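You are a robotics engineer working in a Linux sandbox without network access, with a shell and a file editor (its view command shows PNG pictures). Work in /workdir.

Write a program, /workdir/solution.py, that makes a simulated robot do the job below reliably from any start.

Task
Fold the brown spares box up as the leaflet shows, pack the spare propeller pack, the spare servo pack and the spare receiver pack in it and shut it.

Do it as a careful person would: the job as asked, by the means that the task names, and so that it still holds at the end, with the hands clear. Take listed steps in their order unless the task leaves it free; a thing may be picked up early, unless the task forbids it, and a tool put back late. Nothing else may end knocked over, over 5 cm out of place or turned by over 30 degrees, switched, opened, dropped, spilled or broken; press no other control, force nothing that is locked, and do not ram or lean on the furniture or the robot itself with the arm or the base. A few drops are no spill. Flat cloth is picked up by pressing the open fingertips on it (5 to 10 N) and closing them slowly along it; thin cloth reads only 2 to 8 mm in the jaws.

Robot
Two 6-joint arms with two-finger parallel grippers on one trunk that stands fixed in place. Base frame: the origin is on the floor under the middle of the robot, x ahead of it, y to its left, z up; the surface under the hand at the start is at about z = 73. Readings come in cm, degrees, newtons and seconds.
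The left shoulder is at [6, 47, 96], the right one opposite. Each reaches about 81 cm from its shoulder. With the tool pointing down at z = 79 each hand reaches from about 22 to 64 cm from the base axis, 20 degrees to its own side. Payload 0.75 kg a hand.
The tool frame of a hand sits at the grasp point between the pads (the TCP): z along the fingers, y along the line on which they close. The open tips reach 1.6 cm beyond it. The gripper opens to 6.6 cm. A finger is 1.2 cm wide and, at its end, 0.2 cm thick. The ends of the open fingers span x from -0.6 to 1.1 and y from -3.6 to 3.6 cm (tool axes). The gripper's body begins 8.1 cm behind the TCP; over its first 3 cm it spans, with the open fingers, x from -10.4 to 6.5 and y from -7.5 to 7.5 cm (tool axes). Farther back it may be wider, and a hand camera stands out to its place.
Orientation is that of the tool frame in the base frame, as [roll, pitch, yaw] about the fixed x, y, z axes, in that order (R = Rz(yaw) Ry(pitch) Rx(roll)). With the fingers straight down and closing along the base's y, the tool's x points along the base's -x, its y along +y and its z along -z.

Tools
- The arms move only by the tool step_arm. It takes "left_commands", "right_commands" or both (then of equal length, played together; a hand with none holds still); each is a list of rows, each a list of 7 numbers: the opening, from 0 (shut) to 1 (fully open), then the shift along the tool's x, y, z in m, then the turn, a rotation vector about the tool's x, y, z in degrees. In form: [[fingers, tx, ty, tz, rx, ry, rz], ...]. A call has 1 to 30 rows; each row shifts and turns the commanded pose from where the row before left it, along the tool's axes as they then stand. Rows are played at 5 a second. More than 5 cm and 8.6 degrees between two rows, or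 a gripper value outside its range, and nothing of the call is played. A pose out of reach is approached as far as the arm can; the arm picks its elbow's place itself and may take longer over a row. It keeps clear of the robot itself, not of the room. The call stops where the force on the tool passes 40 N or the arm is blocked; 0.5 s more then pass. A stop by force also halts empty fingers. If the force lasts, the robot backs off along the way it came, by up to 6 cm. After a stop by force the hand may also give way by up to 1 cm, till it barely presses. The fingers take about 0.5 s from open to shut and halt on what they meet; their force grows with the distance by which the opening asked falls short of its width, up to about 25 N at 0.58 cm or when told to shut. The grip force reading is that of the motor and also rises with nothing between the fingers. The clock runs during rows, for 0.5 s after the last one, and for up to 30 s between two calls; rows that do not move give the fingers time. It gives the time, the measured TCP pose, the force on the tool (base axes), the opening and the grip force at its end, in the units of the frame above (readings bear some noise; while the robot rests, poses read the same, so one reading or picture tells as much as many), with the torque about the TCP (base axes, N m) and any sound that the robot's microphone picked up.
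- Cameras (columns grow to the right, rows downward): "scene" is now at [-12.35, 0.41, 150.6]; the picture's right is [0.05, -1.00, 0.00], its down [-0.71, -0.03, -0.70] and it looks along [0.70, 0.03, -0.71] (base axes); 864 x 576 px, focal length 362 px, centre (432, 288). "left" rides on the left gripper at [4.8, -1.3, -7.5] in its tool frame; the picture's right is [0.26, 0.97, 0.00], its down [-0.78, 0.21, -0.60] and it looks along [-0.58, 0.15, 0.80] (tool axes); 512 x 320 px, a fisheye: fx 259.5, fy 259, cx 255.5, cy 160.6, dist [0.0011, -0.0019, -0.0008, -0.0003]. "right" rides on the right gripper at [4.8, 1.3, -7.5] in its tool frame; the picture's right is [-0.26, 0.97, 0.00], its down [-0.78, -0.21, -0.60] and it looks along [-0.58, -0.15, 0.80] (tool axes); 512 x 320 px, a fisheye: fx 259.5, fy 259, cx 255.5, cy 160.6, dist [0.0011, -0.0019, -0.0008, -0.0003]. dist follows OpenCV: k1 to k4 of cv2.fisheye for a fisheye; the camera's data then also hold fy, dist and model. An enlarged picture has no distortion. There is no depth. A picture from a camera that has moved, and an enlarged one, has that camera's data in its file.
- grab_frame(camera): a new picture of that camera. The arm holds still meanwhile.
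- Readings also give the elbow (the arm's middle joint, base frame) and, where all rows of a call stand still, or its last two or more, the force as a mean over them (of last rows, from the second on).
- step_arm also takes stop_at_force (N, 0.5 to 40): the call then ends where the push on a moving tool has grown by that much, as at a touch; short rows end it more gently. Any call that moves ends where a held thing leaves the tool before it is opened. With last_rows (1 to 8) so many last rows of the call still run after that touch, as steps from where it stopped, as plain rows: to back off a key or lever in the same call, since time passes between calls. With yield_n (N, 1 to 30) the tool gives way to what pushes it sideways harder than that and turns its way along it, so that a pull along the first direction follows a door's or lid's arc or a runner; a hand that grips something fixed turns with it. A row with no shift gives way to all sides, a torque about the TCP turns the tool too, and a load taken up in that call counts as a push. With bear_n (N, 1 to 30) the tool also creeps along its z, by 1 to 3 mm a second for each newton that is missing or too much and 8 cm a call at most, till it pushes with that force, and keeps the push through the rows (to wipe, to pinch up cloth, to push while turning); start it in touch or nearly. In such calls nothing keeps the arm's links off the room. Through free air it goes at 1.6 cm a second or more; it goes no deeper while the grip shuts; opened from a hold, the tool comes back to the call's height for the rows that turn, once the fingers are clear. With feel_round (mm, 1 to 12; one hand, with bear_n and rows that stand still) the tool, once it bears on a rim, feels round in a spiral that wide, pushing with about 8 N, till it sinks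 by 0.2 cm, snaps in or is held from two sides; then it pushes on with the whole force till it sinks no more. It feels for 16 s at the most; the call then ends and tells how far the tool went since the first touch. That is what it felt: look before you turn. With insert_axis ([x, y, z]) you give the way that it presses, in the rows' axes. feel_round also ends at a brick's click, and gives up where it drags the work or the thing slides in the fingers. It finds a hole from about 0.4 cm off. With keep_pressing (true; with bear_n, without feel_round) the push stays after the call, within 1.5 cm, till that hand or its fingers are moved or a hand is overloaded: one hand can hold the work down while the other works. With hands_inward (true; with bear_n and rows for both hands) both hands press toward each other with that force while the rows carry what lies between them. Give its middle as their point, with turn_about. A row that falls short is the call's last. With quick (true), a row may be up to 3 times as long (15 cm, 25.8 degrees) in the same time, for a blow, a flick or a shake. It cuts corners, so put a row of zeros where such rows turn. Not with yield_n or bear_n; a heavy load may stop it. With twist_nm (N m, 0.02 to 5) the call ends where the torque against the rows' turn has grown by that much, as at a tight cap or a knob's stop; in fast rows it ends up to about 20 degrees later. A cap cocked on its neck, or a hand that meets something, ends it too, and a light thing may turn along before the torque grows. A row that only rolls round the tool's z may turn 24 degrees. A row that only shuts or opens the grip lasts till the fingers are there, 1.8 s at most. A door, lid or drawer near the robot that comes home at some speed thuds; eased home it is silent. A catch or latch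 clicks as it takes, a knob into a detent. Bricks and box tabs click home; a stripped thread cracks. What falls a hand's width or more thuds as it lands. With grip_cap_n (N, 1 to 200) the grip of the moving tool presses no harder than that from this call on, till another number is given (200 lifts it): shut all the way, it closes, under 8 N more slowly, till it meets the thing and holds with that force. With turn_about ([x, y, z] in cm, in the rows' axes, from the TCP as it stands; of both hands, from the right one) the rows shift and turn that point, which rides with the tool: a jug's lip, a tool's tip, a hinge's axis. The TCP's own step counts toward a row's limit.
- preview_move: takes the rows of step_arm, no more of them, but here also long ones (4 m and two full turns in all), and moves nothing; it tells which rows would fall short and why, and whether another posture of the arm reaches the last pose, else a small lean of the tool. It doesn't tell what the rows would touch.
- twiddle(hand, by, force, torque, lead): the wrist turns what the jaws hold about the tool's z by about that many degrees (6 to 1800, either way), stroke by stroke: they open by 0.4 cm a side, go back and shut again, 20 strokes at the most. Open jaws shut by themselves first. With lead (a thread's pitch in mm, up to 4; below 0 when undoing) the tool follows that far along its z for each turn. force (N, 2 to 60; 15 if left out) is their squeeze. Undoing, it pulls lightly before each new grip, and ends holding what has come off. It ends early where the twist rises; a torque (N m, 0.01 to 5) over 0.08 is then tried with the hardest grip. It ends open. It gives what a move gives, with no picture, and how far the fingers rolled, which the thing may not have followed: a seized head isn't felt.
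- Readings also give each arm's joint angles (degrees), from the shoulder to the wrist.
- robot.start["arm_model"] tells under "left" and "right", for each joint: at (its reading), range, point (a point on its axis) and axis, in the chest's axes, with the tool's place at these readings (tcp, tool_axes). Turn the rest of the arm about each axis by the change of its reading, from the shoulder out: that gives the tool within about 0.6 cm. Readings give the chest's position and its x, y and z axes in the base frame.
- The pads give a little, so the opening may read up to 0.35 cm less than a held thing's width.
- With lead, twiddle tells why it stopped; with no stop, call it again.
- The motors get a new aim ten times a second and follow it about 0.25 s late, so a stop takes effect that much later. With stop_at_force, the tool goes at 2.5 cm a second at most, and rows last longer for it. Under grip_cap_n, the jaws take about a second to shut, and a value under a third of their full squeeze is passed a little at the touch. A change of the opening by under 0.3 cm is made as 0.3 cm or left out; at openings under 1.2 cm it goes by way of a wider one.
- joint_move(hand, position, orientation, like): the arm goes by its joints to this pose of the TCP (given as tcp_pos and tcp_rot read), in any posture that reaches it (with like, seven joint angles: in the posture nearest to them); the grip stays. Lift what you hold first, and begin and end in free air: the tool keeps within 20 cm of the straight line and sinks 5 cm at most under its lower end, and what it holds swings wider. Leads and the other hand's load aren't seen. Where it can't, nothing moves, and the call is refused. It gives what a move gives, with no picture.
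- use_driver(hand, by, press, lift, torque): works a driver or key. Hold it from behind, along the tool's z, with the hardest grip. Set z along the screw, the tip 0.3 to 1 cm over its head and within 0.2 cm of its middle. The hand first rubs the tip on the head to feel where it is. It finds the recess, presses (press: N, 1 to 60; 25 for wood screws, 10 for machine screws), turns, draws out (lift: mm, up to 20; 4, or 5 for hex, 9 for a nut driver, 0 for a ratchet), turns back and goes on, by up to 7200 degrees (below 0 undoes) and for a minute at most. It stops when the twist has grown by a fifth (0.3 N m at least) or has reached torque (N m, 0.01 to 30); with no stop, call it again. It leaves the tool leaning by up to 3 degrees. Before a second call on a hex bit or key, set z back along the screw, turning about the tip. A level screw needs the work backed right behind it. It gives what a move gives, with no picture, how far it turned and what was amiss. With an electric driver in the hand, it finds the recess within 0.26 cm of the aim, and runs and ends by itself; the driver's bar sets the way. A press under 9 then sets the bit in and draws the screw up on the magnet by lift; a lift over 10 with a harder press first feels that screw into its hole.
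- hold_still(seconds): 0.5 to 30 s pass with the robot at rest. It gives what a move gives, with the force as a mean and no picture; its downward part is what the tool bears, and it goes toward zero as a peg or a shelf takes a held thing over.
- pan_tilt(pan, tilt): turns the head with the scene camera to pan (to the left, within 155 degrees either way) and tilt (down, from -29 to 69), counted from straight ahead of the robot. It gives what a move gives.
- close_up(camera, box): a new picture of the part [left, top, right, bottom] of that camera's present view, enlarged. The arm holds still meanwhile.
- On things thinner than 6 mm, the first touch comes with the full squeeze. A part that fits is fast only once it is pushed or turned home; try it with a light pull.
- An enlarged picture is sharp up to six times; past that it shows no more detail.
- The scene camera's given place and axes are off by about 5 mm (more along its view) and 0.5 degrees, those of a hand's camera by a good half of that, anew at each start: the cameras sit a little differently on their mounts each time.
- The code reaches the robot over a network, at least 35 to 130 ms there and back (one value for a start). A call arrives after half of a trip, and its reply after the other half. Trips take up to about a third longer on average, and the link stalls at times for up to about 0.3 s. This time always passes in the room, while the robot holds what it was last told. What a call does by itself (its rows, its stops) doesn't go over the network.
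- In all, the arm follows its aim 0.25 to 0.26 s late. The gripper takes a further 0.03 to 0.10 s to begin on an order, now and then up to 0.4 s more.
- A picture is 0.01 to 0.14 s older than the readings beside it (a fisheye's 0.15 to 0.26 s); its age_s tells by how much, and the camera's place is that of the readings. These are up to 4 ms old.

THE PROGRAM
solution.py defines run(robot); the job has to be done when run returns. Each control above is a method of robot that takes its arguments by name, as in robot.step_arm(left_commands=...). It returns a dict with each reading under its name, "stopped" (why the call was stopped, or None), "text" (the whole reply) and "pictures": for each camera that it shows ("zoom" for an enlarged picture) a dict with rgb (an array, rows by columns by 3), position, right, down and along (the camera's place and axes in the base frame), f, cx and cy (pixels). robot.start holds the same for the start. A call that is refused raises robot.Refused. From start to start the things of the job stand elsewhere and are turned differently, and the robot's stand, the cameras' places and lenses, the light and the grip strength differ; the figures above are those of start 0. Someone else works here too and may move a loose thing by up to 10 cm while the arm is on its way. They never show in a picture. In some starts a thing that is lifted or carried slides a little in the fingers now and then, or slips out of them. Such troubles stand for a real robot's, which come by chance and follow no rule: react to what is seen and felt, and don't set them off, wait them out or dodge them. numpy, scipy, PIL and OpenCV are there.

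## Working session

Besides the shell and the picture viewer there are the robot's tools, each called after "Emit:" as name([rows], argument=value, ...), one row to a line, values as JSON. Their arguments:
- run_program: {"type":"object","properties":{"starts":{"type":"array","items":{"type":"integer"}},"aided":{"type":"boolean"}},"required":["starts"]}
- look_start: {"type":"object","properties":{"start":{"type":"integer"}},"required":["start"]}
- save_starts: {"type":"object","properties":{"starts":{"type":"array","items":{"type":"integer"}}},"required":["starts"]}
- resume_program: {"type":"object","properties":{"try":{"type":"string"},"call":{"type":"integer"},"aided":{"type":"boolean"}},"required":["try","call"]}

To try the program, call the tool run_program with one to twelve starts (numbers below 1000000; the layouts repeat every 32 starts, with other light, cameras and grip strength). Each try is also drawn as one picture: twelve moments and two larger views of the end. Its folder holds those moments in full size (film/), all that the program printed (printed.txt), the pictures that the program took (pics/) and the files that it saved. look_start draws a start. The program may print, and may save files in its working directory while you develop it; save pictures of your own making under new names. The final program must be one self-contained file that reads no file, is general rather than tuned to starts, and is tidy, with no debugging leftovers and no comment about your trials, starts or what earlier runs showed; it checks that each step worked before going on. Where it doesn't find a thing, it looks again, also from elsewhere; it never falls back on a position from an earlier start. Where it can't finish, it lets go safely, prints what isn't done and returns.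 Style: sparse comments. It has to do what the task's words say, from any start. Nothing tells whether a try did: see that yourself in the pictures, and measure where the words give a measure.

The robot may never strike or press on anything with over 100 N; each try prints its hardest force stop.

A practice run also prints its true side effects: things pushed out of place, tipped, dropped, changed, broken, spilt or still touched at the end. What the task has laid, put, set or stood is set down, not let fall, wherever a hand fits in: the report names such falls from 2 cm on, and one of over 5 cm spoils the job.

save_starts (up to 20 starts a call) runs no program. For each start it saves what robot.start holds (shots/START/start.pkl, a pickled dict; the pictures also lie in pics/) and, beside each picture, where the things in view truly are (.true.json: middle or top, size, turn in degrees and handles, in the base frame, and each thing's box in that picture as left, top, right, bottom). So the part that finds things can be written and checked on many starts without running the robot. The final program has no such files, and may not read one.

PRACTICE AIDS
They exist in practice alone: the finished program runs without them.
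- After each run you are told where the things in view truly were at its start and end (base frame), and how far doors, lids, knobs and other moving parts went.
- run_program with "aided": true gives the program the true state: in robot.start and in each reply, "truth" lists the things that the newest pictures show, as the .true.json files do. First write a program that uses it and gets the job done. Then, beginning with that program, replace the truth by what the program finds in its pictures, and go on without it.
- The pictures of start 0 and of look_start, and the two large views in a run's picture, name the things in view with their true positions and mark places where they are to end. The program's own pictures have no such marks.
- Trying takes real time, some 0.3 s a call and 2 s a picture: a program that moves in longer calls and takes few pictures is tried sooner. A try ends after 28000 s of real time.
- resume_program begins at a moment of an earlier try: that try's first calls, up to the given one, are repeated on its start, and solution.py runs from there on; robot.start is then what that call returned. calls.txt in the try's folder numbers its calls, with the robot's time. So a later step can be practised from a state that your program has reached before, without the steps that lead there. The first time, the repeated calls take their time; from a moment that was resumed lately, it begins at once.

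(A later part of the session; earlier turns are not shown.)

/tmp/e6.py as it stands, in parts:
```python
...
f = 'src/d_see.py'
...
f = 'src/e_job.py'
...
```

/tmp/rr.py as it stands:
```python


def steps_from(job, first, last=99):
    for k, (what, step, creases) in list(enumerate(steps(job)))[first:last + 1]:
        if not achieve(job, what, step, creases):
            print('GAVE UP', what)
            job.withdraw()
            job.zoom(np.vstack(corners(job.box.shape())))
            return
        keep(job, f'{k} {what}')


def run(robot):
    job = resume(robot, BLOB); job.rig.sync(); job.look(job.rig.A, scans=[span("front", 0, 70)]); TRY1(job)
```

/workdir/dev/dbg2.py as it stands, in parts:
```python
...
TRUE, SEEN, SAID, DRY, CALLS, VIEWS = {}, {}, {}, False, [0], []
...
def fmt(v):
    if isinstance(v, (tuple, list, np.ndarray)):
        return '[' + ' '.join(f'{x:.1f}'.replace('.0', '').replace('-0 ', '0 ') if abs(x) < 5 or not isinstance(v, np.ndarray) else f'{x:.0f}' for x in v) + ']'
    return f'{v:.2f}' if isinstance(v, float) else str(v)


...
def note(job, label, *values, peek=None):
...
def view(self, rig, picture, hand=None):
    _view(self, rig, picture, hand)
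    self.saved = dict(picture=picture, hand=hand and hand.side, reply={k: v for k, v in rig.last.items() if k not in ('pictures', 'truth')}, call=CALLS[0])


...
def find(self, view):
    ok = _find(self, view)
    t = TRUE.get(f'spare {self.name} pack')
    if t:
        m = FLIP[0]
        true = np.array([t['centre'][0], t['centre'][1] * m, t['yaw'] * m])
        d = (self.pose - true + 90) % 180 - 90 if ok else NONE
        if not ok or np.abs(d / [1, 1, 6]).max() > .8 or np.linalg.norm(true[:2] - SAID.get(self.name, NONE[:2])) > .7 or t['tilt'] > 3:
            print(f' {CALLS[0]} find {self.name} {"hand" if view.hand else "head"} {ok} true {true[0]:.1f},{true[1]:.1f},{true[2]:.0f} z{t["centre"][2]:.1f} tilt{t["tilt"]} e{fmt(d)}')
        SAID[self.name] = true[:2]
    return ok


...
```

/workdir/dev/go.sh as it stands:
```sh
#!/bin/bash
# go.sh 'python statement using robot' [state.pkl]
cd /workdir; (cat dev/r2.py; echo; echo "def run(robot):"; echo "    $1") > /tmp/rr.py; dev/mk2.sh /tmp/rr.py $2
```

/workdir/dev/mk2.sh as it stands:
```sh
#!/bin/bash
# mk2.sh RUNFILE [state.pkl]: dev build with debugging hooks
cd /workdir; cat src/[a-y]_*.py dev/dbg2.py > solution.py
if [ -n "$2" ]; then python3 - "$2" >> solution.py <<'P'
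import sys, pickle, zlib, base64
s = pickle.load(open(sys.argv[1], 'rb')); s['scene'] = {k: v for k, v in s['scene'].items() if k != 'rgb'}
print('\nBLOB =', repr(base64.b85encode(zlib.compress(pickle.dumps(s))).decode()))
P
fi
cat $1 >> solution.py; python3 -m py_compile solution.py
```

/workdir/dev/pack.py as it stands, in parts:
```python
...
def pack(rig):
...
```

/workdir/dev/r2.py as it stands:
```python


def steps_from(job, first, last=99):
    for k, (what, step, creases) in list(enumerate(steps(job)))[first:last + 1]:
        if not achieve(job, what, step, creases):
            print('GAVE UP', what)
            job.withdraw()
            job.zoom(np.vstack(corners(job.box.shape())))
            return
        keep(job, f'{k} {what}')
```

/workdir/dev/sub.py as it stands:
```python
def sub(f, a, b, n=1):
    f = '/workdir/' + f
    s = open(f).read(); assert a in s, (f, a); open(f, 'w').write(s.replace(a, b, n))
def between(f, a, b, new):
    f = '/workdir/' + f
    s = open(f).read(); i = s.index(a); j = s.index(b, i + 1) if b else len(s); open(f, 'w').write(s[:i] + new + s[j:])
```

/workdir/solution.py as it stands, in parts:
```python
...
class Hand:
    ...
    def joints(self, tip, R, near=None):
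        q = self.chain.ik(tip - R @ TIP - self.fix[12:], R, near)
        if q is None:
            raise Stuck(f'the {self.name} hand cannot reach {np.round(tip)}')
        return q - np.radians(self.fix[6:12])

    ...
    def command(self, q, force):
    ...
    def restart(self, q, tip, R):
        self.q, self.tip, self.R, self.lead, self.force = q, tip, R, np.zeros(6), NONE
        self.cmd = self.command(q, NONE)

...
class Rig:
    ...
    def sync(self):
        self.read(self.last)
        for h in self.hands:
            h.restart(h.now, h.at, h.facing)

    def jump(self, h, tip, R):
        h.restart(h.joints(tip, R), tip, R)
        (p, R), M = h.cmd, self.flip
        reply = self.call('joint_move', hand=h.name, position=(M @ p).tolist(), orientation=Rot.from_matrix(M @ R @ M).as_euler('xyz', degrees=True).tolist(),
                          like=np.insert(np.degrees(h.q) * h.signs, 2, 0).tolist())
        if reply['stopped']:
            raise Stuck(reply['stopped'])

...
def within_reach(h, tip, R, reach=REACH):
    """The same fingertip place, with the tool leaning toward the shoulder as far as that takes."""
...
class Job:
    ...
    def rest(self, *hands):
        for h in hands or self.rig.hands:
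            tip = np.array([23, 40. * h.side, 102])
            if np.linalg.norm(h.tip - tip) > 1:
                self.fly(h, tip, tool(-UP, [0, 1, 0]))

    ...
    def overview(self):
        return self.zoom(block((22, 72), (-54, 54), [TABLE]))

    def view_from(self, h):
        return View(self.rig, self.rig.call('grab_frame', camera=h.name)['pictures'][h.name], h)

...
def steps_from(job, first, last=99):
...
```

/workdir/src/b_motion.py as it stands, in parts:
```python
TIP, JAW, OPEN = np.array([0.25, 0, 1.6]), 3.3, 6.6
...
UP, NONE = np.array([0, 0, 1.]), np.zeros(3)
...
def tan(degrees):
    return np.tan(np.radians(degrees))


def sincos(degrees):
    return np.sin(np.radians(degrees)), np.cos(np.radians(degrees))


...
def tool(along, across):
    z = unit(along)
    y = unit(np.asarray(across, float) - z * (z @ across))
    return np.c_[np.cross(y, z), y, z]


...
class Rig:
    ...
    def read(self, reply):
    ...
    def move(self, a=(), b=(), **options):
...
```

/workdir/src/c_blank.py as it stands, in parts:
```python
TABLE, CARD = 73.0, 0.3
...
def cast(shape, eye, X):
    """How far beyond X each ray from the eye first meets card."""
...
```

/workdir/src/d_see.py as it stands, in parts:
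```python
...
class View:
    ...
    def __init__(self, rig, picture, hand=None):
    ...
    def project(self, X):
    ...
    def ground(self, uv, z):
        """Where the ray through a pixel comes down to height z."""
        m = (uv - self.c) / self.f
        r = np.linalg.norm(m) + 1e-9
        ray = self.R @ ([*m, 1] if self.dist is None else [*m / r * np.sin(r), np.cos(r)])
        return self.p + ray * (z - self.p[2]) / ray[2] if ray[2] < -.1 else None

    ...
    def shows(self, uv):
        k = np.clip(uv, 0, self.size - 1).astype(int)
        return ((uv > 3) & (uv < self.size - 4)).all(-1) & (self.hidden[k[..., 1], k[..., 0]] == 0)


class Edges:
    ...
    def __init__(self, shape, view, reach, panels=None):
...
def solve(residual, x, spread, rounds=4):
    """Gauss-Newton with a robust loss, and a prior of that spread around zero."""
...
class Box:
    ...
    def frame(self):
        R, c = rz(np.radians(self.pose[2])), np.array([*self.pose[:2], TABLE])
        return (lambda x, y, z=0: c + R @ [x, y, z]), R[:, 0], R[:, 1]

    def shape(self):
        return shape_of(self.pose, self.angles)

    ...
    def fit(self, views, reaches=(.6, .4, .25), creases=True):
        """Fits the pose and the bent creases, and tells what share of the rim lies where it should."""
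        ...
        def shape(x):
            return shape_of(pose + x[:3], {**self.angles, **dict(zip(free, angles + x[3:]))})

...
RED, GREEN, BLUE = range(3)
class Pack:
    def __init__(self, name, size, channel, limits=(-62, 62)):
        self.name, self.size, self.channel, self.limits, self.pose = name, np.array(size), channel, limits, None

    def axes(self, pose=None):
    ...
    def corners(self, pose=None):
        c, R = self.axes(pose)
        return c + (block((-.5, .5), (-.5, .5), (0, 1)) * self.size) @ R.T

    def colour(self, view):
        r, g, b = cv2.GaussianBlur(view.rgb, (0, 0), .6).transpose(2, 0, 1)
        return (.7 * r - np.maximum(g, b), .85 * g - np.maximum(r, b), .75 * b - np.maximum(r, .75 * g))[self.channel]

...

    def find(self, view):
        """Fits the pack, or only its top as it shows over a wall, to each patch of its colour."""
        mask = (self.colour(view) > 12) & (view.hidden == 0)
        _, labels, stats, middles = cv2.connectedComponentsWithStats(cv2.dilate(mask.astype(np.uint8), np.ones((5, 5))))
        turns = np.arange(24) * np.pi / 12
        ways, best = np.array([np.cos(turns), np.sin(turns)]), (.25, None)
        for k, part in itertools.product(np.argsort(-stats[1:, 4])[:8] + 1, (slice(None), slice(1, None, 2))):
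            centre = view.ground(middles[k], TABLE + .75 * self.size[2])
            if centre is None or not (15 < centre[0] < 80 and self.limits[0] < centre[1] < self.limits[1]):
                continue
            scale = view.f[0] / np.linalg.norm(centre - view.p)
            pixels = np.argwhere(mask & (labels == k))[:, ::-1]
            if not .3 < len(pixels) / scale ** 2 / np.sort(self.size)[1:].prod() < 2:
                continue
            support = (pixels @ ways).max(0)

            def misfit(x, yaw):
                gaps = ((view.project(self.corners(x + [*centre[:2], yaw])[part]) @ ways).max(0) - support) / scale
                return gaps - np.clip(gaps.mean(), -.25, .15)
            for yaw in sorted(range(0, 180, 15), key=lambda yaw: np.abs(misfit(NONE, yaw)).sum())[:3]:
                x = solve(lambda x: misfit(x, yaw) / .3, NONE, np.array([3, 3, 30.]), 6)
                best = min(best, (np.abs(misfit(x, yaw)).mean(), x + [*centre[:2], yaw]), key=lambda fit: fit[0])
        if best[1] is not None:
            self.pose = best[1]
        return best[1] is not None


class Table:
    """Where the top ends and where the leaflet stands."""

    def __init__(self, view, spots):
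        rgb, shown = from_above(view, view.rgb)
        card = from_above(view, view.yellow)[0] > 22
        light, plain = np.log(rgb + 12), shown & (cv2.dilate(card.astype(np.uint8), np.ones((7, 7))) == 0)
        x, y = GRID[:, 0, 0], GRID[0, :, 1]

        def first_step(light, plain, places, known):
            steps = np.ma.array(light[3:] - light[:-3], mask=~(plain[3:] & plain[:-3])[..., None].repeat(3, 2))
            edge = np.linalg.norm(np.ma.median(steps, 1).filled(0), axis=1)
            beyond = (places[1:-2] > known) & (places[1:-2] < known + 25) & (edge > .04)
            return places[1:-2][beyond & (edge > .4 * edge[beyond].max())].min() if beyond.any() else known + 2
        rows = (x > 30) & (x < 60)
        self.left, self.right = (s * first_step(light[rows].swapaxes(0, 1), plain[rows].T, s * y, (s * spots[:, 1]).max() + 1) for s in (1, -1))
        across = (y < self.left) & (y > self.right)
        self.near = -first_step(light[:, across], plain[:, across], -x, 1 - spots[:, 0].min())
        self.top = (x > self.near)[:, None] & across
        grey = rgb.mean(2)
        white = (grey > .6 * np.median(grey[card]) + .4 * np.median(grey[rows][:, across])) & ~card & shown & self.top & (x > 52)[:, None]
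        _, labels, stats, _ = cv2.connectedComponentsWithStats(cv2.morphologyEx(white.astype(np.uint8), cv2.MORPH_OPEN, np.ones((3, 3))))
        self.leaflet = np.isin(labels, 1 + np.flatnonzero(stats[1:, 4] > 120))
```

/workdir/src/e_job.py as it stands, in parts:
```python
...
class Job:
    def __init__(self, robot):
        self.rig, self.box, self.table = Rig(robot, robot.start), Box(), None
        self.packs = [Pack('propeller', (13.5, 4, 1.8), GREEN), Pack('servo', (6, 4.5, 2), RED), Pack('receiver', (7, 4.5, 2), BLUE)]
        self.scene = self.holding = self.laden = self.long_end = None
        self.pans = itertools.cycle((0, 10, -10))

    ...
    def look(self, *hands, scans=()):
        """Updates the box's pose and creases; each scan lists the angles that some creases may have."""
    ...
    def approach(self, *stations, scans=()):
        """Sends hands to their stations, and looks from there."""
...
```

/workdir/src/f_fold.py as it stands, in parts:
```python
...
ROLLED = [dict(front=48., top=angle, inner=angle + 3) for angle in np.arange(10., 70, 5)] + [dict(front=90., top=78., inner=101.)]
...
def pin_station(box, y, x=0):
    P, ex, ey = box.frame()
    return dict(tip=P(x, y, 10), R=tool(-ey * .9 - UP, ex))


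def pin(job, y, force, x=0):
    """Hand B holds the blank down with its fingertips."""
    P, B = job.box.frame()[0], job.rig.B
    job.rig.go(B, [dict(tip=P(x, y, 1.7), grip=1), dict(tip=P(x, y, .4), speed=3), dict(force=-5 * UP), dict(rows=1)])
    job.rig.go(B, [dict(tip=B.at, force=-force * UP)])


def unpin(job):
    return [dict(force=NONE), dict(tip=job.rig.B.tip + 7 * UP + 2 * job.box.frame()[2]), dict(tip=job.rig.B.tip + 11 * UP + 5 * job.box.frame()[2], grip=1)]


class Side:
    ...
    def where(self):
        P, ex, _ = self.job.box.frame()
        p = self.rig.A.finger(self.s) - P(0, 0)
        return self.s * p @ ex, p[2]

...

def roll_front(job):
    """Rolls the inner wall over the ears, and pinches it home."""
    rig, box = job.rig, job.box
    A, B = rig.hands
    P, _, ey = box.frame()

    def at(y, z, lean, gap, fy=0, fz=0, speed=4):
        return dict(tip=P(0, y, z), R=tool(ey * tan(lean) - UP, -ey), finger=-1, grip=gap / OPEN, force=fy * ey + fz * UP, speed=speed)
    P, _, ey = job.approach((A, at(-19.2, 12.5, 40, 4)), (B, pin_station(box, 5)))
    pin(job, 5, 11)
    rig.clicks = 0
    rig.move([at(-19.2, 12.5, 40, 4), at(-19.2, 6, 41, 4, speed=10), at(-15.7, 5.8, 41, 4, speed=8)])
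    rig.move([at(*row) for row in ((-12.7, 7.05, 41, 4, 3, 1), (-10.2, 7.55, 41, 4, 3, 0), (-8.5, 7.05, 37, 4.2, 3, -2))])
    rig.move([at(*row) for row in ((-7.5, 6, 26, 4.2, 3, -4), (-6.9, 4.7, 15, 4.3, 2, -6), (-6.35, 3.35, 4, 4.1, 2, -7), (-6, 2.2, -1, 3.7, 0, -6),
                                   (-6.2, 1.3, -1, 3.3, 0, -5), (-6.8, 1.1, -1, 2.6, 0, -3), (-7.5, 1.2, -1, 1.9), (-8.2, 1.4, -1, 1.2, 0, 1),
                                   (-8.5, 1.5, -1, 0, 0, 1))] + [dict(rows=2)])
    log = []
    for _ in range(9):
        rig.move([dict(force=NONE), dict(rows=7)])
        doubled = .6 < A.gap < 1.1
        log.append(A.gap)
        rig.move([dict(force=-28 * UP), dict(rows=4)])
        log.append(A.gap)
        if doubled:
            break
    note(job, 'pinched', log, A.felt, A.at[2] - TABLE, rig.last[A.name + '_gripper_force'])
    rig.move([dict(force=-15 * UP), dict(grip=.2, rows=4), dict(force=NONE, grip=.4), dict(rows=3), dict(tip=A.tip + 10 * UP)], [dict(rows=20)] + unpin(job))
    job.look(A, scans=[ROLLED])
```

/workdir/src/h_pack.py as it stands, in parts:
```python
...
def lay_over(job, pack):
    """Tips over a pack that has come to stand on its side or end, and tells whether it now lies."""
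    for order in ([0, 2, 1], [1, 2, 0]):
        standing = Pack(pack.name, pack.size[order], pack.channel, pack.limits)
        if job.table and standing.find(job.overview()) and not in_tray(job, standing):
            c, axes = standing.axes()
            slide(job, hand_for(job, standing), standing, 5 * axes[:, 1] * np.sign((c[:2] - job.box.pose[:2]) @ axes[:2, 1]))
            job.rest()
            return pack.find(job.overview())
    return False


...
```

Emit:
resume_program(try="115_start214", call=282, aided=true)

```text
start 214: the program ran to its end; ended at 514 s after 30 calls; force stops 0; side effects: none; picture: runs/117_start214/film.png
truly, at the start (base frame, cm): brown spares box middle [48.0, 0.5, 73.1], turned -173.0 degrees; spare propeller pack middle [38.5, -38.8, 73.9], turned 112.0 degrees; brown spares box inside top [48.1, 0.3, 73.3], turned -173.0 degrees; spare servo pack middle [33.7, 28.1, 74.0], turned 169.0 degrees; spare receiver pack middle [66.0, 23.9, 74.0], turned 19.0 degrees; brown spares box right front ear middle [35.7, 10.8, 73.1], turned to -0.0 degrees (shut 90.0, open 0.0); brown spares box inner wall middle [46.0, 17.2, 73.1], turned to 0.0 degrees (shut 90.0, open 0.0); brown spares box wall top middle [46.3, 14.6, 73.1], turned to -0.0 degrees (shut 90.0, open 0.0); brown spares box right back ear middle [38.5, -12.2, 73.1], turned to 0.0 degrees (shut 90.0, open 0.0); brown spares box front wall middle [46.6, 11.9, 73.1], turned to -0.0 degrees (shut 90.0, open 0.0); brown spares box right side middle [37.1, -0.9, 73.1], turned to 0.0 degrees (shut 90.0, open 0.0); brown spares box right lid wing middle [40.9, -23.4, 73.1], turned to 0.0 degrees (shut 90.0, open 0.0); brown spares box back wall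 middle [49.4, -11.0, 73.1], turned to -0.0 degrees (shut 90.0, open 0.0); brown spares box lid middle [50.8, -21.9, 73.1], turned to 0.0 degrees (shut 90.0, open 0.0); brown spares box left front ear middle [57.5, 13.5, 73.1], turned to -0.0 degrees (shut 90.0, open 0.0); brown spares box lid flap middle [52.1, -32.4, 73.1], turned to 0.0 degrees (shut 90.0, open 0.0)
truly, at the end (base frame, cm): brown spares box middle [37.3, 3.2, 73.1], turned -179.0 degrees; spare propeller pack middle [38.8, -42.2, 73.9], turned 180.0 degrees; brown spares box inside top [37.3, 3.0, 73.3], turned -179.0 degrees; spare servo pack middle [33.6, 31.0, 74.0], turned -180.0 degrees; spare receiver pack middle [66.0, 23.9, 74.0], turned 19.0 degrees; brown spares box wall top middle [37.2, 12.1, 77.9], turned to 89.2 degrees (shut 90.0, open 0.0); brown spares box inner wall middle [37.2, 11.7, 75.5], turned to 90.0 degrees (shut 90.0, open 0.0); brown spares box front wall middle [37.2, 12.4, 75.5], turned to 89.4 degrees (shut 90.0, open 0.0); brown spares box right front ear middle [31.4, 11.9, 75.5], turned to 89.6 degrees (shut 90.0, open 0.0); brown spares box back wall middle [37.5, -8.3, 73.1], turned to 0.0 degrees (shut 90.0, open 0.0); brown spares box left back ear middle [47.0, -8.0, 75.5], turned to -16.2 degrees (shut 90.0, open 0.0); brown spares box right back ear middle [27.8, -8.2, 75.5], turned to -22.9 degrees (shut 90.0, open 0.0); brown spares box right side middle [28.6, 3.0, 75.5], turned to 89.2 degrees (shut 90.0, open 0.0); brown spares box left side middle [46.0, 3.4, 75.5], turned to 89.2 degrees (shut 90.0, open 0.0); brown spares box lid middle [37.7, -19.3, 73.1], turned to -0.0 degrees (shut 90.0, open 0.0); brown spares box left lid wing middle [47.8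, -19.4, 73.2], turned to 0.5 degrees (shut 90.0, open 0.0)
truly, parts that move: brown spares box right front ear turns from 90 (shut) to 0 (open) degrees: -0 at the start, -49.1 to 159.7 on the way, 89.6 at the end; brown spares box inner wall turns from 90 (shut) to 0 (open) degrees: 0 at the start, -0.4 to 108.6 on the way, 90 at the end; brown spares box wall top turns from 90 (shut) to 0 (open) degrees: -0 at the start, -0 to 90.8 on the way, 89.2 at the end; brown spares box right back ear turns from 90 (shut) to 0 (open) degrees: 0 at the start, -49.1 to 0.2 on the way, -22.9 at the end; brown spares box front wall turns from 90 (shut) to 0 (open) degrees: -0 at the start, -0 to 90.6 on the way, 89.4 at the end; brown spares box right side turns from 90 (shut) to 0 (open) degrees: 0 at the start, 0 to 152.4 on the way, 89.2 at the end; brown spares box right lid wing turns from 90 (shut) to 0 (open) degrees: 0 at the start, 0 to 0.5 on the way, 0.5 at the end; brown spares box back wall turns from 90 (shut) to 0 (open) degrees: -0 at the start, -0.2 to 4.6 on the way, 0 at the end
```

```bash
cd /workdir && cat runs/117_start214/log.txt | cut -c1-170; K=297; dev/go.sh 'job = resume(robot, BLOB); job.rig.sync(); job.box.pose = np.array([37.7, 3.3, 180.3]); A = job.rig.A; print("TEXT", robot.start["text"][-300:]); note(job, "now", A.gap, A.felt, job.box.frame()[2] @ (A.at - job.box.frame()[0](0, 0)), A.at[2] - TABLE, peek=A); job.zoom(np.array([[25, 6, 73], [50, 18, 79.]])); print(" ", true_angles(job))' runs/116_start214/state_$K.pkl
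```

```text
 299 look 37.5,3.4,181 e[0.4 0 -0.8] q0.84 rs=88 ls=88 rfe=91 lfe=91 fw=45(-2) top=13(+3) rbe=-23(-2) lbe=-16
 315 pinched [2 2 1.6 1.5 0.9 0.9] [2 0.6 24] 1.11 18.50 
  >>316  heard: click, click
 319 look 37.7,3.3,181 e[0.4 0.1 -0.3] q0.90 fw=90 top=79(-4) iw=100
 326 latch [-0.4 -0.3 -21] [-0.3 8 4.9] top=89 iw=90
```

Emit:
resume_program(try="115_start214", call=300, aided=true)

```text
start 214: the program ran to its end; ended at 494 s after 1 calls; force stops 0; side effects: spares box is still touched; spares box front is still touched; spares box inner is still touched; picture: runs/118_start214/film.png
truly, at the start (base frame, cm): brown spares box middle [48.0, 0.5, 73.1], turned -173.0 degrees; spare propeller pack middle [38.5, -38.8, 73.9], turned 112.0 degrees; brown spares box inside top [48.1, 0.3, 73.3], turned -173.0 degrees; spare servo pack middle [33.7, 28.1, 74.0], turned 169.0 degrees; spare receiver pack middle [66.0, 23.9, 74.0], turned 19.0 degrees; brown spares box right front ear middle [35.7, 10.8, 73.1], turned to -0.0 degrees (shut 90.0, open 0.0); brown spares box inner wall middle [46.0, 17.2, 73.1], turned to 0.0 degrees (shut 90.0, open 0.0); brown spares box wall top middle [46.3, 14.6, 73.1], turned to -0.0 degrees (shut 90.0, open 0.0); brown spares box right back ear middle [38.5, -12.2, 73.1], turned to 0.0 degrees (shut 90.0, open 0.0); brown spares box front wall middle [46.6, 11.9, 73.1], turned to -0.0 degrees (shut 90.0, open 0.0); brown spares box right side middle [37.1, -0.9, 73.1], turned to 0.0 degrees (shut 90.0, open 0.0); brown spares box right lid wing middle [40.9, -23.4, 73.1], turned to 0.0 degrees (shut 90.0, open 0.0); brown spares box back wall middle [49.4, -11.0, 73.1], turned to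 -0.0 degrees (shut 90.0, open 0.0); brown spares box lid middle [50.8, -21.9, 73.1], turned to 0.0 degrees (shut 90.0, open 0.0); brown spares box left front ear middle [57.5, 13.5, 73.1], turned to -0.0 degrees (shut 90.0, open 0.0); brown spares box lid flap middle [52.1, -32.4, 73.1], turned to 0.0 degrees (shut 90.0, open 0.0)
truly, at the end (base frame, cm): brown spares box middle [37.2, 3.5, 73.1], turned -178.0 degrees; spare propeller pack middle [38.8, -42.2, 73.9], turned 180.0 degrees; brown spares box inside top [37.2, 3.3, 73.3], turned -178.0 degrees; spare servo pack middle [33.6, 31.0, 74.0], turned -180.0 degrees; spare receiver pack middle [66.0, 23.9, 74.0], turned 19.0 degrees; brown spares box front wall middle [37.0, 12.6, 75.5], turned to 90.3 degrees (shut 90.0, open 0.0); brown spares box inner wall middle [37.0, 12.0, 75.7], turned to 108.9 degrees (shut 90.0, open 0.0); brown spares box wall top middle [37.0, 12.3, 78.0], turned to 71.3 degrees (shut 90.0, open 0.0); brown spares box back wall middle [37.5, -8.1, 73.1], turned to 0.0 degrees (shut 90.0, open 0.0); brown spares box right front ear middle [31.2, 12.1, 75.6], turned to 89.8 degrees (shut 90.0, open 0.0); brown spares box left front ear middle [42.8, 12.5, 75.6], turned to 89.8 degrees (shut 90.0, open 0.0); brown spares box left back ear middle [47.0, -7.6, 75.5], turned to -16.3 degrees (shut 90.0, open 0.0); brown spares box left side middle [45.9, 3.7, 75.5], turned to 88.4 degrees (shut 90.0, open 0.0); brown spares box right side middle [28.5, 3.2, 75.5], turned to 88.4 degrees (shut 90.0, open 0.0); brown spares box right back ear middle [27.8, -8.1, 75.5], turned to -22.9 degrees (shut 90.0, open 0.0); brown spares box lid middle [37.8, -19.1, 73.2], turned to -0.0 degrees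 (shut 90.0, open 0.0)
truly, parts that move: brown spares box right front ear turns from 90 (shut) to 0 (open) degrees: -0 at the start, -0 to 91.4 on the way, 89.8 at the end; brown spares box inner wall turns from 90 (shut) to 0 (open) degrees: 0 at the start, 0 to 109.3 on the way, 108.9 at the end; brown spares box wall top turns from 90 (shut) to 0 (open) degrees: -0 at the start, -0 to 88.9 on the way, 71.3 at the end; brown spares box right back ear turns from 90 (shut) to 0 (open) degrees: 0 at the start, -22.9 to 0 on the way, -22.9 at the end; brown spares box front wall turns from 90 (shut) to 0 (open) degrees: -0 at the start, -0 to 90.6 on the way, 90.3 at the end; brown spares box right side turns from 90 (shut) to 0 (open) degrees: 0 at the start, 0 to 89.6 on the way, 88.4 at the end; brown spares box right lid wing turns from 90 (shut) to 0 (open) degrees: 0 at the start, 0 to 0 on the way, 0 at the end; brown spares box back wall turns from 90 (shut) to 0 (open) degrees: -0 at the start, -0 to 0.5 on the way, 0 at the end
297 TEXT ight_elbow: [23.71, -28.6, 112.91]
left joints allow a turn about the tool's z of: [230.0, -120.0]
right joints allow a turn about the tool's z of: [280.0, -60.0]
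ch
```

```bash
cd /workdir && cat runs/118_start214/log.txt | tail -5 | cut -c1-300; grep -h -A3 "pinched" runs/*/log.txt | grep -A3 "top=7[0-4] " | grep -v "^--" | cut -c1-140 | tail -36
```

```text
chest position: [-0.01, -0.01, 96.01]
chest axes: [[1.0, 0.0, 0.0003], [0.0, 1.0, 0.0], [-0.0003, 0.0, 1.0]]
head pan, tilt: [-0.1, 55.1]
 297 now 0.83 [3.7 -1.5 17] -9.19 0.23 
  {('side', 1): 88.4, ('side', -1): 88.4, ('front ear', 1): 89.8, ('front ear', -1): 89.8, 'front': 90.3, 'top': 71.3, 'inner': 108.9, ('back ear', 1): -22.9, ('back ear', -1): -16.3, 'back': 0.0, 'lid': -0.0}
 321 pinched [0.8 0.8] [-0.9 3.4 27] 1.38 24.70 fw=90 top=73 iw=107
 325 look 37.9,3.4,181 e[-0.3 0 -0.1] q0.84 fw=90(-2) top=74 iw=105(-4)
  >>330  heard: click, click
 330 latch 12 [0.9 -2 15] [-0.3 9 5] 
 286 pinched [1.8 0.8 0.8 0.8] [-1.8 5 33] 1.34 33.20 rs=89 fw=90 top=71 iw=110
 290 look 37.9,3.2,181 e[0.2 -0.1 -0.1] q0.84 rs=89(-2) fw=90(-2) top=76(-2) iw=103(-2)
  >>295  heard: click, click
 295 latch 12 [-1 -0.2 15] [-0.4 9 5] 
 282 pinched [0.8 0.8] [-0.2 3.3 28] 1.46 29.30 fw=90 top=71 iw=109
 286 look 37.5,2.8,180 e[-0.3 -0.1 0.8] q0.83 fw=90(-2) top=78(-4) iw=101
  >>290  heard: click, click
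== 7 fold the top and the inner wall over, till the tabs click @291
 292 pinched [1.9 1.8 0.8 0.8] [-1 4.2 27] 1.31 26.00 fw=90 top=71 iw=109
 296 look 38.2,3.8,180 e[-0.2 -0.4 -0.1] q0.77 fw=90(-2) top=78(-3) iw=101
  >>300  heard: click, click
== 7 fold the top and the inner wall over, till the tabs click @301
 275 pinched [1.6 1.4 0.8 0.8] [-0.3 4.5 30] 1.26 28.50 fw=90 top=72 iw=108
 279 look 38.3,3.9,179 e[-0 0.2 0.3] q0.81 fw=90 top=76(-2) iw=102
  >>284  heard: click, click
 284 latch 12 [-1.8 0.8 14] [-0.1 9 5] 
 294 pinched [0.8 0.8] [-2.6 5 30] 1.46 29.10 fw=90 top=71 iw=109
 298 look 38.3,4.0,179 e[0.5 -0.1 -0.8] q0.78 fw=90 top=77(-2) iw=102
  >>303  heard: click, click
 303 latch 12 [-0.8 0.7 13] [-0.1 9 4.9] 
 284 pinched [0.8 0.8] [-3.3 5 29] 1.39 29.00 fw=90 top=74 iw=107
 288 look 38.1,3.5,180 e[-0.1 -0.2 -0.9] q0.81 rfe=90(+4) fw=90 top=78(-4) iw=101
  >>293  heard: click, click
 293 latch 12 [-2 1.9 15] [-0.2 9 4.9] 
 301 pinched [0.8 0.8] [-0.4 2 27] 1.37 27.90 fw=90 top=74 iw=106
 305 look 37.4,3.6,182 e[0.1 -0.1 -0.2] q0.86 ls=89 fw=90 top=75(-2) iw=104(-2)
  >>310  heard: click, click
 312 latch [-2 1.9 -16] [-0.5 8 4.9] top=90 iw=89
```

```bash
cd /workdir && python3 - <<'E'
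exec(open('/workdir/dev/sub.py').read())
s = open('src/f_fold.py').read()
i = s.index('def roll_front(job):')
s = s[:i] + '''def pinch_front(job):
    """Squeezes the doubled wall, freeing it by pushes, and lets go downward: the sliding pad draws the tabs toward their slots."""
    rig, A = job.rig, job.rig.A
    log = []
    for _ in range(9):
        if A.at[2] < TABLE + .8:
            rig.move([dict(force=NONE), dict(grip=(A.gap + .4) / OPEN, force=4 * UP, rows=3), dict(rows=3), dict(grip=0, rows=2)])
            log.append('regrip')
        rig.move([dict(force=NONE), dict(rows=7)])
        doubled = .6 < A.gap < 1.1
        log.append(fmt([A.gap, A.at[2] - TABLE]))
        rig.move([dict(force=-28 * UP), dict(rows=4)])
        log.append(fmt([A.gap, A.at[2] - TABLE]))
        if doubled and (rig.clicks >= 2 or A.at[2] > TABLE + .8):
            break
    note(job, 'pinched', *log, A.felt, rig.last[A.name + '_gripper_force'], peek=True)
    rig.move([dict(force=-15 * UP), dict(grip=.2, rows=4), dict(force=NONE, grip=.4), dict(rows=3), dict(tip=A.tip + 10 * UP)], [dict(rows=20)] + unpin(job))


def roll_front(job):
    """Rolls the inner wall over the ears. Once its creases are soft, the outer finger has to stand the front wall up first."""
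    rig, box = job.rig, job.box
    A, B = rig.hands
    P, _, ey = box.frame()

    def at(y, z, lean, gap, fy=0, fz=0, speed=4, finger=-1):
        return dict(tip=P(0, y, z), R=tool(ey * tan(lean) - UP, -ey), finger=finger, grip=gap / OPEN, force=fy * ey + fz * UP, speed=speed)
    P, _, ey = job.approach((A, at(-19.2, 12.5, 40, 4)), (B, pin_station(box, 5)))
    pin(job, 5, 11)
    rig.clicks = 0
    if box.angles['top'] + box.angles['inner'] < 50:
        rig.move([at(-19.2, 12.5, 40, 4), at(-19.2, 6, 41, 4, speed=10), at(-15.7, 5.8, 41, 4, speed=8)])
        rig.move([at(*row) for row in ((-12.7, 7.05, 41, 4, 3, 1), (-10.2, 7.55, 41, 4, 3, 0), (-8.5, 7.05, 37, 4.2, 3, -2))])
        over = (-7.5, 6, 26, 4.2, 3, -4), (-6.9, 4.7, 15, 4.3, 2, -6), (-6.35, 3.35, 4, 4.1, 2, -7)
    else:
        rig.move([at(y, z, 41, OPEN, fy, finger=1) for y, z, fy in ((-19, 9, 0), (-13, 2.2, 0), (-11.1, 2.9, 3), (-9.6, 3.4, 4))] + [dict(rows=1)])
        note(job, 'upright', A.felt, peek=True)
        over = (-6.5, 6.1, 41, 4.1, 4, -1), (-6.3, 5.3, 30, 3.8, 3, -4), (-6.1, 4.3, 15, 3.6, 2, -6), (-6, 3.25, 4, 3.6, 2, -7)
    home = (-6, 2.2, -1, 3.7, 0, -6), (-6.2, 1.3, -1, 3.3, 0, -5), (-6.8, 1.1, -1, 2.6, 0, -3), (-7.5, 1.2, -1, 1.9), (-8.2, 1.4, -1, 1.2, 0, 1), (-8.5, 1.5, -1, 0, 0, 1)
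    rig.move([at(*row) for row in over + home] + [dict(rows=2)])
    pinch_front(job)
    job.look(A, scans=[ROLLED])
'''
open('src/f_fold.py', 'w').write(s)
E
dev/go.sh 'job = resume(robot, BLOB); job.rig.sync(); job.look(scans=[ROLLED]); steps_from(job, 7, 7)' runs/116_start214/state_297.pkl
```

```text
(no output)
```

Emit:
resume_program(try="115_start214", call=311, aided=true)

```text
start 214: the program ran to its end; ended at 561 s after 26 calls; force stops 0; side effects: none; picture: runs/119_start214/film.png
truly, at the start (base frame, cm): brown spares box middle [48.0, 0.5, 73.1], turned -173.0 degrees; spare propeller pack middle [38.5, -38.8, 73.9], turned 112.0 degrees; brown spares box inside top [48.1, 0.3, 73.3], turned -173.0 degrees; spare servo pack middle [33.7, 28.1, 74.0], turned 169.0 degrees; spare receiver pack middle [66.0, 23.9, 74.0], turned 19.0 degrees; brown spares box right front ear middle [35.7, 10.8, 73.1], turned to -0.0 degrees (shut 90.0, open 0.0); brown spares box inner wall middle [46.0, 17.2, 73.1], turned to 0.0 degrees (shut 90.0, open 0.0); brown spares box wall top middle [46.3, 14.6, 73.1], turned to -0.0 degrees (shut 90.0, open 0.0); brown spares box right back ear middle [38.5, -12.2, 73.1], turned to 0.0 degrees (shut 90.0, open 0.0); brown spares box front wall middle [46.6, 11.9, 73.1], turned to -0.0 degrees (shut 90.0, open 0.0); brown spares box right side middle [37.1, -0.9, 73.1], turned to 0.0 degrees (shut 90.0, open 0.0); brown spares box right lid wing middle [40.9, -23.4, 73.1], turned to 0.0 degrees (shut 90.0, open 0.0); brown spares box back wall middle [49.4, -11.0, 73.1], turned to -0.0 degrees (shut 90.0, open 0.0); brown spares box lid middle [50.8, -21.9, 73.1], turned to 0.0 degrees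 (shut 90.0, open 0.0); brown spares box left front ear middle [57.5, 13.5, 73.1], turned to -0.0 degrees (shut 90.0, open 0.0); brown spares box lid flap middle [52.1, -32.4, 73.1], turned to 0.0 degrees (shut 90.0, open 0.0)
truly, at the end (base frame, cm): brown spares box middle [37.7, 3.5, 73.1], turned -179.0 degrees; spare propeller pack middle [38.8, -42.2, 73.9], turned 180.0 degrees; brown spares box inside top [37.7, 3.3, 73.3], turned -179.0 degrees; spare servo pack middle [33.6, 31.0, 74.0], turned -180.0 degrees; spare receiver pack middle [66.0, 23.9, 74.0], turned 19.0 degrees; brown spares box wall top middle [37.4, 12.3, 77.9], turned to 89.2 degrees (shut 90.0, open 0.0); brown spares box inner wall middle [37.5, 11.9, 75.5], turned to 90.0 degrees (shut 90.0, open 0.0); brown spares box front wall middle [37.4, 12.6, 75.5], turned to 89.4 degrees (shut 90.0, open 0.0); brown spares box right front ear middle [31.7, 12.2, 75.5], turned to 89.6 degrees (shut 90.0, open 0.0); brown spares box back wall middle [37.9, -8.1, 73.1], turned to -0.0 degrees (shut 90.0, open 0.0); brown spares box right back ear middle [28.2, -8.0, 75.5], turned to -22.9 degrees (shut 90.0, open 0.0); brown spares box left back ear middle [47.3, -7.7, 75.5], turned to -16.2 degrees (shut 90.0, open 0.0); brown spares box right side middle [29.0, 3.3, 75.5], turned to 89.2 degrees (shut 90.0, open 0.0); brown spares box left side middle [46.3, 3.7, 75.5], turned to 89.2 degrees (shut 90.0, open 0.0); brown spares box lid middle [38.2, -19.1, 73.1], turned to 0.0 degrees (shut 90.0, open 0.0); brown spares box right lid wing middle [28.1, -19.6, 73.2], turned to 0.4 degrees (shut 90.0, open 0.0)
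truly, parts that move: brown spares box right front ear turns from 90 (shut) to 0 (open) degrees: -0 at the start, -0 to 90.4 on the way, 89.6 at the end; brown spares box inner wall turns from 90 (shut) to 0 (open) degrees: 0 at the start, 0 to 109.1 on the way, 90 at the end; brown spares box wall top turns from 90 (shut) to 0 (open) degrees: -0 at the start, -0 to 89.2 on the way, 89.2 at the end; brown spares box right back ear turns from 90 (shut) to 0 (open) degrees: 0 at the start, -22.9 to 0 on the way, -22.9 at the end; brown spares box front wall turns from 90 (shut) to 0 (open) degrees: -0 at the start, -0 to 90.5 on the way, 89.4 at the end; brown spares box right side turns from 90 (shut) to 0 (open) degrees: 0 at the start, 0 to 89.2 on the way, 89.2 at the end; brown spares box right lid wing turns from 90 (shut) to 0 (open) degrees: 0 at the start, 0 to 0.4 on the way, 0.4 at the end; brown spares box back wall turns from 90 (shut) to 0 (open) degrees: -0 at the start, -0 to 0.3 on the way, -0 at the end
```

```bash
cd /workdir && cat runs/119_start214/log.txt | cut -c1-220; dev/go.sh 'job = resume(robot, BLOB); TRY1(job)' runs/116_start214/state_297.pkl; cat >> solution.py <<'E'

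def TRY1(job):
    rig, box = job.rig, job.box
    A, B = rig.hands
    rig.sync()
    box.pose = np.array([37.6, 3.4, 181])
    P, _, ey = box.frame()
    A.restart(A.joints(P(0, -8.5, 1.5), tool(ey * tan(-1) - UP, -ey)), P(0, -8.5, 1.5), tool(ey * tan(-1) - UP, -ey))
    A.grip = 0
    A.force = -28 * UP
    A.cmd = A.command(A.q, A.force)
    B.force = -11 * UP
    B.cmd = B.command(B.q, B.force)
    pinch_front(job)
    job.look(A, scans=[ROLLED])
E
```

```text
 298 look 37.6,3.6,181 e[0.4 0.1 -0.7] q0.91 rfe=89(+4) lfe=88(+3) fw=52(-2) top=50 iw=64(-3) rbe=-23(-2)
 303 look 37.6,3.6,181 e[0.4 0.1 -0.7] q0.84 rs=88 ls=88 lbe=-16
 307 upright [-3.4 7 0.9] fw=90
 311 pinched [0.9 1.2] [0.9 1] [-0.7 2.3 25] 19.00 top=77 iw=103
 315 look 38.0,3.5,181 e[0.3 0 -0.1] q0.85 fw=90 top=79(-5) iw=100
  >>320  heard: click, click
 322 latch [-0.4 0.7 -20] [-0.3 9 4.9] top=89 iw=90
== 7 fold the top and the inner wall over, till the tabs click @323
```

Emit:
resume_program(try="115_start214", call=300, aided=true)

```text
start 214: the program ran to its end; ended at 527 s after 11 calls; force stops 0; side effects: none; picture: runs/120_start214/film.png
truly, at the start (base frame, cm): brown spares box middle [48.0, 0.5, 73.1], turned -173.0 degrees; spare propeller pack middle [38.5, -38.8, 73.9], turned 112.0 degrees; brown spares box inside top [48.1, 0.3, 73.3], turned -173.0 degrees; spare servo pack middle [33.7, 28.1, 74.0], turned 169.0 degrees; spare receiver pack middle [66.0, 23.9, 74.0], turned 19.0 degrees; brown spares box right front ear middle [35.7, 10.8, 73.1], turned to -0.0 degrees (shut 90.0, open 0.0); brown spares box inner wall middle [46.0, 17.2, 73.1], turned to 0.0 degrees (shut 90.0, open 0.0); brown spares box wall top middle [46.3, 14.6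, 73.1], turned to -0.0 degrees (shut 90.0, open 0.0); brown spares box right back ear middle [38.5, -12.2, 73.1], turned to 0.0 degrees (shut 90.0, open 0.0); brown spares box front wall middle [46.6, 11.9, 73.1], turned to -0.0 degrees (shut 90.0, open 0.0); brown spares box right side middle [37.1, -0.9, 73.1], turned to 0.0 degrees (shut 90.0, open 0.0); brown spares box right lid wing middle [40.9, -23.4, 73.1], turned to 0.0 degrees (shut 90.0, open 0.0); brown spares box back wall middle [49.4, -11.0, 73.1], turned to -0.0 degrees (shut 90.0, open 0.0); brown spares box lid middle [50.8, -21.9, 73.1], turned to 0.0 degrees (shut 90.0, open 0.0); brown spares box left front ear middle [57.5, 13.5, 73.1], turned to -0.0 degrees (shut 90.0, open 0.0); brown spares box lid flap middle [52.1, -32.4, 73.1], turned to 0.0 degrees (shut 90.0, open 0.0)
truly, at the end (base frame, cm): brown spares box middle [37.4, 3.4, 73.1], turned -179.0 degrees; spare propeller pack middle [38.8, -42.2, 73.9], turned 180.0 degrees; brown spares box inside top [37.4, 3.2, 73.3], turned -179.0 degrees; spare servo pack middle [33.6, 31.0, 74.0], turned -180.0 degrees; spare receiver pack middle [66.0, 23.9, 74.0], turned 19.0 degrees; brown spares box wall top middle [37.2, 12.2, 77.9], turned to 77.0 degrees (shut 90.0, open 0.0); brown spares box inner wall middle [37.2, 11.8, 75.7], turned to 101.9 degrees (shut 90.0, open 0.0); brown spares box front wall middle [37.1, 12.5, 75.5], turned to 89.6 degrees (shut 90.0, open 0.0); brown spares box right front ear middle [31.4, 12.1, 75.6], turned to 89.6 degrees (shut 90.0, open 0.0); brown spares box left front ear middle [42.9, 12.3, 75.6], turned to 89.6 degrees (shut 90.0, open 0.0); brown spares box back wall middle [37.7, -8.2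, 73.2], turned to 0.0 degrees (shut 90.0, open 0.0); brown spares box left back ear middle [47.1, -7.8, 75.5], turned to -16.2 degrees (shut 90.0, open 0.0); brown spares box right back ear middle [27.9, -8.1, 75.5], turned to -22.9 degrees (shut 90.0, open 0.0); brown spares box right side middle [28.7, 3.2, 75.5], turned to 88.7 degrees (shut 90.0, open 0.0); brown spares box left side middle [46.1, 3.6, 75.5], turned to 88.7 degrees (shut 90.0, open 0.0); brown spares box lid middle [37.9, -19.2, 73.2], turned to -0.0 degrees (shut 90.0, open 0.0)
truly, parts that move: brown spares box right front ear turns from 90 (shut) to 0 (open) degrees: -0 at the start, -0 to 89.6 on the way, 89.6 at the end; brown spares box inner wall turns from 90 (shut) to 0 (open) degrees: 0 at the start, 0 to 110.2 on the way, 101.9 at the end; brown spares box wall top turns from 90 (shut) to 0 (open) degrees: -0 at the start, -0 to 77 on the way, 77 at the end; brown spares box right back ear turns from 90 (shut) to 0 (open) degrees: 0 at the start, -22.9 to 0 on the way, -22.9 at the end; brown spares box front wall turns from 90 (shut) to 0 (open) degrees: -0 at the start, -0 to 90.4 on the way, 89.6 at the end; brown spares box right side turns from 90 (shut) to 0 (open) degrees: 0 at the start, 0 to 88.7 on the way, 88.7 at the end; brown spares box right lid wing turns from 90 (shut) to 0 (open) degrees: 0 at the start, 0 to 0 on the way, 0 at the end; brown spares box back wall turns from 90 (shut) to 0 (open) degrees: -0 at the start, -0 to 0.5 on the way, 0 at the end
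```

```bash
cd /workdir && cat runs/120_start214/log.txt | cut -c1-220; python3 - <<'E'
exec(open('/workdir/dev/sub.py').read())
between('src/d_see.py', "    def find(self, view):\n", "\n\nclass Table:", '''    def cut_off(self, view, pixels):
        """Which of these pixels of its outline border on card, an arm or the picture's edge, behind which it may go on."""
        near = (pixels[:, None] + 4 * WAYS.T[::3]).reshape(-1, 2)
        spots = [view.ground(uv, TABLE + CARD + self.size[2]) for uv in near]
        behind = cast(self.box.shape(), view.p, np.array([TABLE * UP if spot is None else spot for spot in spots])) < -.2
        return (behind | ~view.shows(near)).reshape(len(pixels), -1).any(1)

    def find(self, view):
        """Fits the pack, or only its top as it shows over a wall, to each patch of its colour."""
        mask = (self.colour(view) > 12) & (view.hidden == 0)
        _, labels, stats, middles = cv2.connectedComponentsWithStats(cv2.dilate(mask.astype(np.uint8), np.ones((5, 5))))
        best = .25, None
        for k, part in itertools.product(np.argsort(-stats[1:, 4])[:8] + 1, (slice(None), slice(1, None, 2))):
            centre = view.ground(middles[k], TABLE + .75 * self.size[2])
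            if centre is None or not (15 < centre[0] < 80 and self.limits[0] < centre[1] < self.limits[1]):
                continue
            scale = view.f[0] / np.linalg.norm(centre - view.p)
            pixels = np.argwhere(mask & (labels == k))[:, ::-1]
            if not .3 < len(pixels) / scale ** 2 / np.sort(self.size)[1:].prod() < 2:
                continue
            support = (pixels @ WAYS).max(0)
            cut = self.cut_off(view, pixels[(pixels @ WAYS).argmax(0)])
            cut &= cut.sum() < 16

            def misfit(x, yaw):
                gaps = ((view.project(self.corners(x + [*centre[:2], yaw])[part]) @ WAYS).max(0) - support) / scale
                gaps -= np.clip(gaps[~cut].mean(), -.25, .15)
                return np.where(cut & (gaps > 0), gaps / 50, gaps)
            for yaw in sorted(range(0, 180, 15), key=lambda yaw: np.abs(misfit(NONE, yaw)).sum())[:3]:
                x = solve(lambda x: misfit(x, yaw) / .3, NONE, np.array([3, 3, 30.]), 6)
                best = min(best, (np.abs(misfit(x, yaw)).sum() / (~cut).sum(), x + [*centre[:2], yaw]), key=lambda fit: fit[0])
        if best[1] is not None:
            self.pose = best[1]
        return best[1] is not None
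''')
sub('src/d_see.py', '''    def __init__(self, name, size, channel, limits=(-62, 62)):
        self.name, self.size, self.channel, self.limits, self.pose = name, np.array(size), channel, limits, None
''', '''    def __init__(self, name, size, channel, box, limits=(-62, 62)):
        self.name, self.size, self.channel, self.box, self.limits, self.pose = name, np.array(size), channel, box, limits, None
''')
sub('src/e_job.py', '''[Pack('propeller', (13.5, 4, 1.8), GREEN), Pack('servo', (6, 4.5, 2), RED), Pack('receiver', (7, 4.5, 2), BLUE)]''',
 '''[Pack(*facts, self.box) for facts in (('propeller', (13.5, 4, 1.8), GREEN), ('servo', (6, 4.5, 2), RED), ('receiver', (7, 4.5, 2), BLUE))]''')
sub('src/h_pack.py', 'pack.channel, pack.limits)', 'pack.channel, job.box, pack.limits)')
E
grep -n "RED, GREEN\|GREEN" src/*.py | head -3; cat dev/sub.py; grep -n "^class Pack" -B6 src/d_see.py; grep -n "^class Table" -B4 src/d_see.py
```

```text
 304 pinched regrip [0.9 0.9] [0.8 0.6] regrip [0.8 0.9] [0.8 0.9] [-0.9 3.6 23] 23.90 rs=89 ls=89 lfe=90 fw=90 top=76 iw=104 rbe=-23 lbe=-16
 308 look 37.8,3.4,181 e[0.4 0 0] q0.89 rs=89 ls=89 lfe=90 fw=90 top=77(-2) iw=102 rbe=-23(-2) lbe=-16
src/d_see.py:241:RED, GREEN, BLUE = range(3)
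src/e_job.py:26:        self.packs = [Pack(*facts, self.box) for facts in (('propeller', (13.5, 4, 1.8), GREEN), ('servo', (6, 4.5, 2), RED), ('receiver', (7, 4.5, 2), BLUE))]
def sub(f, a, b, n=1):
    f = '/workdir/' + f
    s = open(f).read(); assert a in s, (f, a); open(f, 'w').write(s.replace(a, b, n))
def between(f, a, b, new):
    f = '/workdir/' + f
    s = open(f).read(); i = s.index(a); j = s.index(b, i + 1) if b else len(s); open(f, 'w').write(s[:i] + new + s[j:])
238-    return np.median(np.abs(residual(x))) * width
239-
240-
241-RED, GREEN, BLUE = range(3)
242-
243-
244:class Pack:
299-            self.pose = best[1]
300-        return best[1] is not None
301-
302-
303:class Table:
```

```bash
cd /workdir && python3 - <<'E'
exec(open('/workdir/dev/sub.py').read())
sub('src/d_see.py', 'RED, GREEN, BLUE = range(3)\n', 'RED, GREEN, BLUE = range(3)\nWAYS = np.array(sincos(np.arange(0, 360, 15)))\n')
sub('src/f_fold.py', 'dict(grip=(A.gap + .4) / OPEN, force=4 * UP, rows=3)', 'dict(tip=A.tip + .5 * UP, grip=(A.gap + .4) / OPEN, force=4 * UP, rows=3)')
sub('dev/dbg2.py', "np.abs(d / [1, 1, 6]).max() > .8 or", "np.abs(d / [1, 1, 6]).max() > .8 or SAID.get('all') or")
E
sed -n 412,446p runs/115_start237/calls.txt | awk '{printf "%s %s %s; ", $1,$2,substr($4,1,6)}'; grep "^== 1[34]" runs/116_start237/log.txt
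```

```text
412 763.4 grab_f; 413 766.8 step_a; 414 768.6 step_a; 415 773.6 step_a; 416 776.1 joint_; 417 776.1 close_; 418 776.5 close_; 419 776.7 close_; 420 776.9 close_; 421 777.1 close_; 422 779.0 joint_; 423 779.0 grab_f; 424 779.1 close_; 425 780.4 joint_; 426 780.4 grab_f; 427 780.6 close_; 428 781.9 joint_; 429 782.0 grab_f; 430 782.1 close_; 431 783.4 joint_; 432 785.1 joint_; 433 785.2 grab_f; 434 785.3 close_; 435 786.5 joint_; 436 786.6 grab_f; 437 786.8 close_; 438 788.1 joint_; 439 788.2 grab_f; 440 788.3 close_; 441 789.7 joint_; 442 791.3 step_a; 443 791.3 close_; 444 791.5 close_; 445 791.7 close_; 446 791.9 close_; == 13 fold the flap @412
== 14 pack the propeller pack @439
```

```bash
cd /workdir && dev/go.sh 'job = resume(robot, BLOB); TRY1(job)' runs/116_start237/state_439.pkl; cat >> solution.py <<'E'

def TRY1(job):
    rig = job.rig
    rig.sync(); job.look(); SAID['all'] = True

    def tour():
        view = job.overview()
        for pack in job.packs:
            pack.find(view)
        for h in rig.hands:
            for x, y in ((27, 9), (36, 20), (33, 36), (36, 3)):
                rig.jump(h, **within_reach(h, np.array([x, y * h.side, TABLE + 26]), tool(-UP, [0, 1, 0])))
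                for view in (job.view_from(h), job.overview()):
                    for pack in job.packs:
                        pack.find(view)
            job.rest(h)
        for pack in job.packs:
            pack.find(job.overview())
    tour()
    steps_from(job, 14, 16)
    tour()
    steps_from(job, 17)
E
```

```text
(no output)
```

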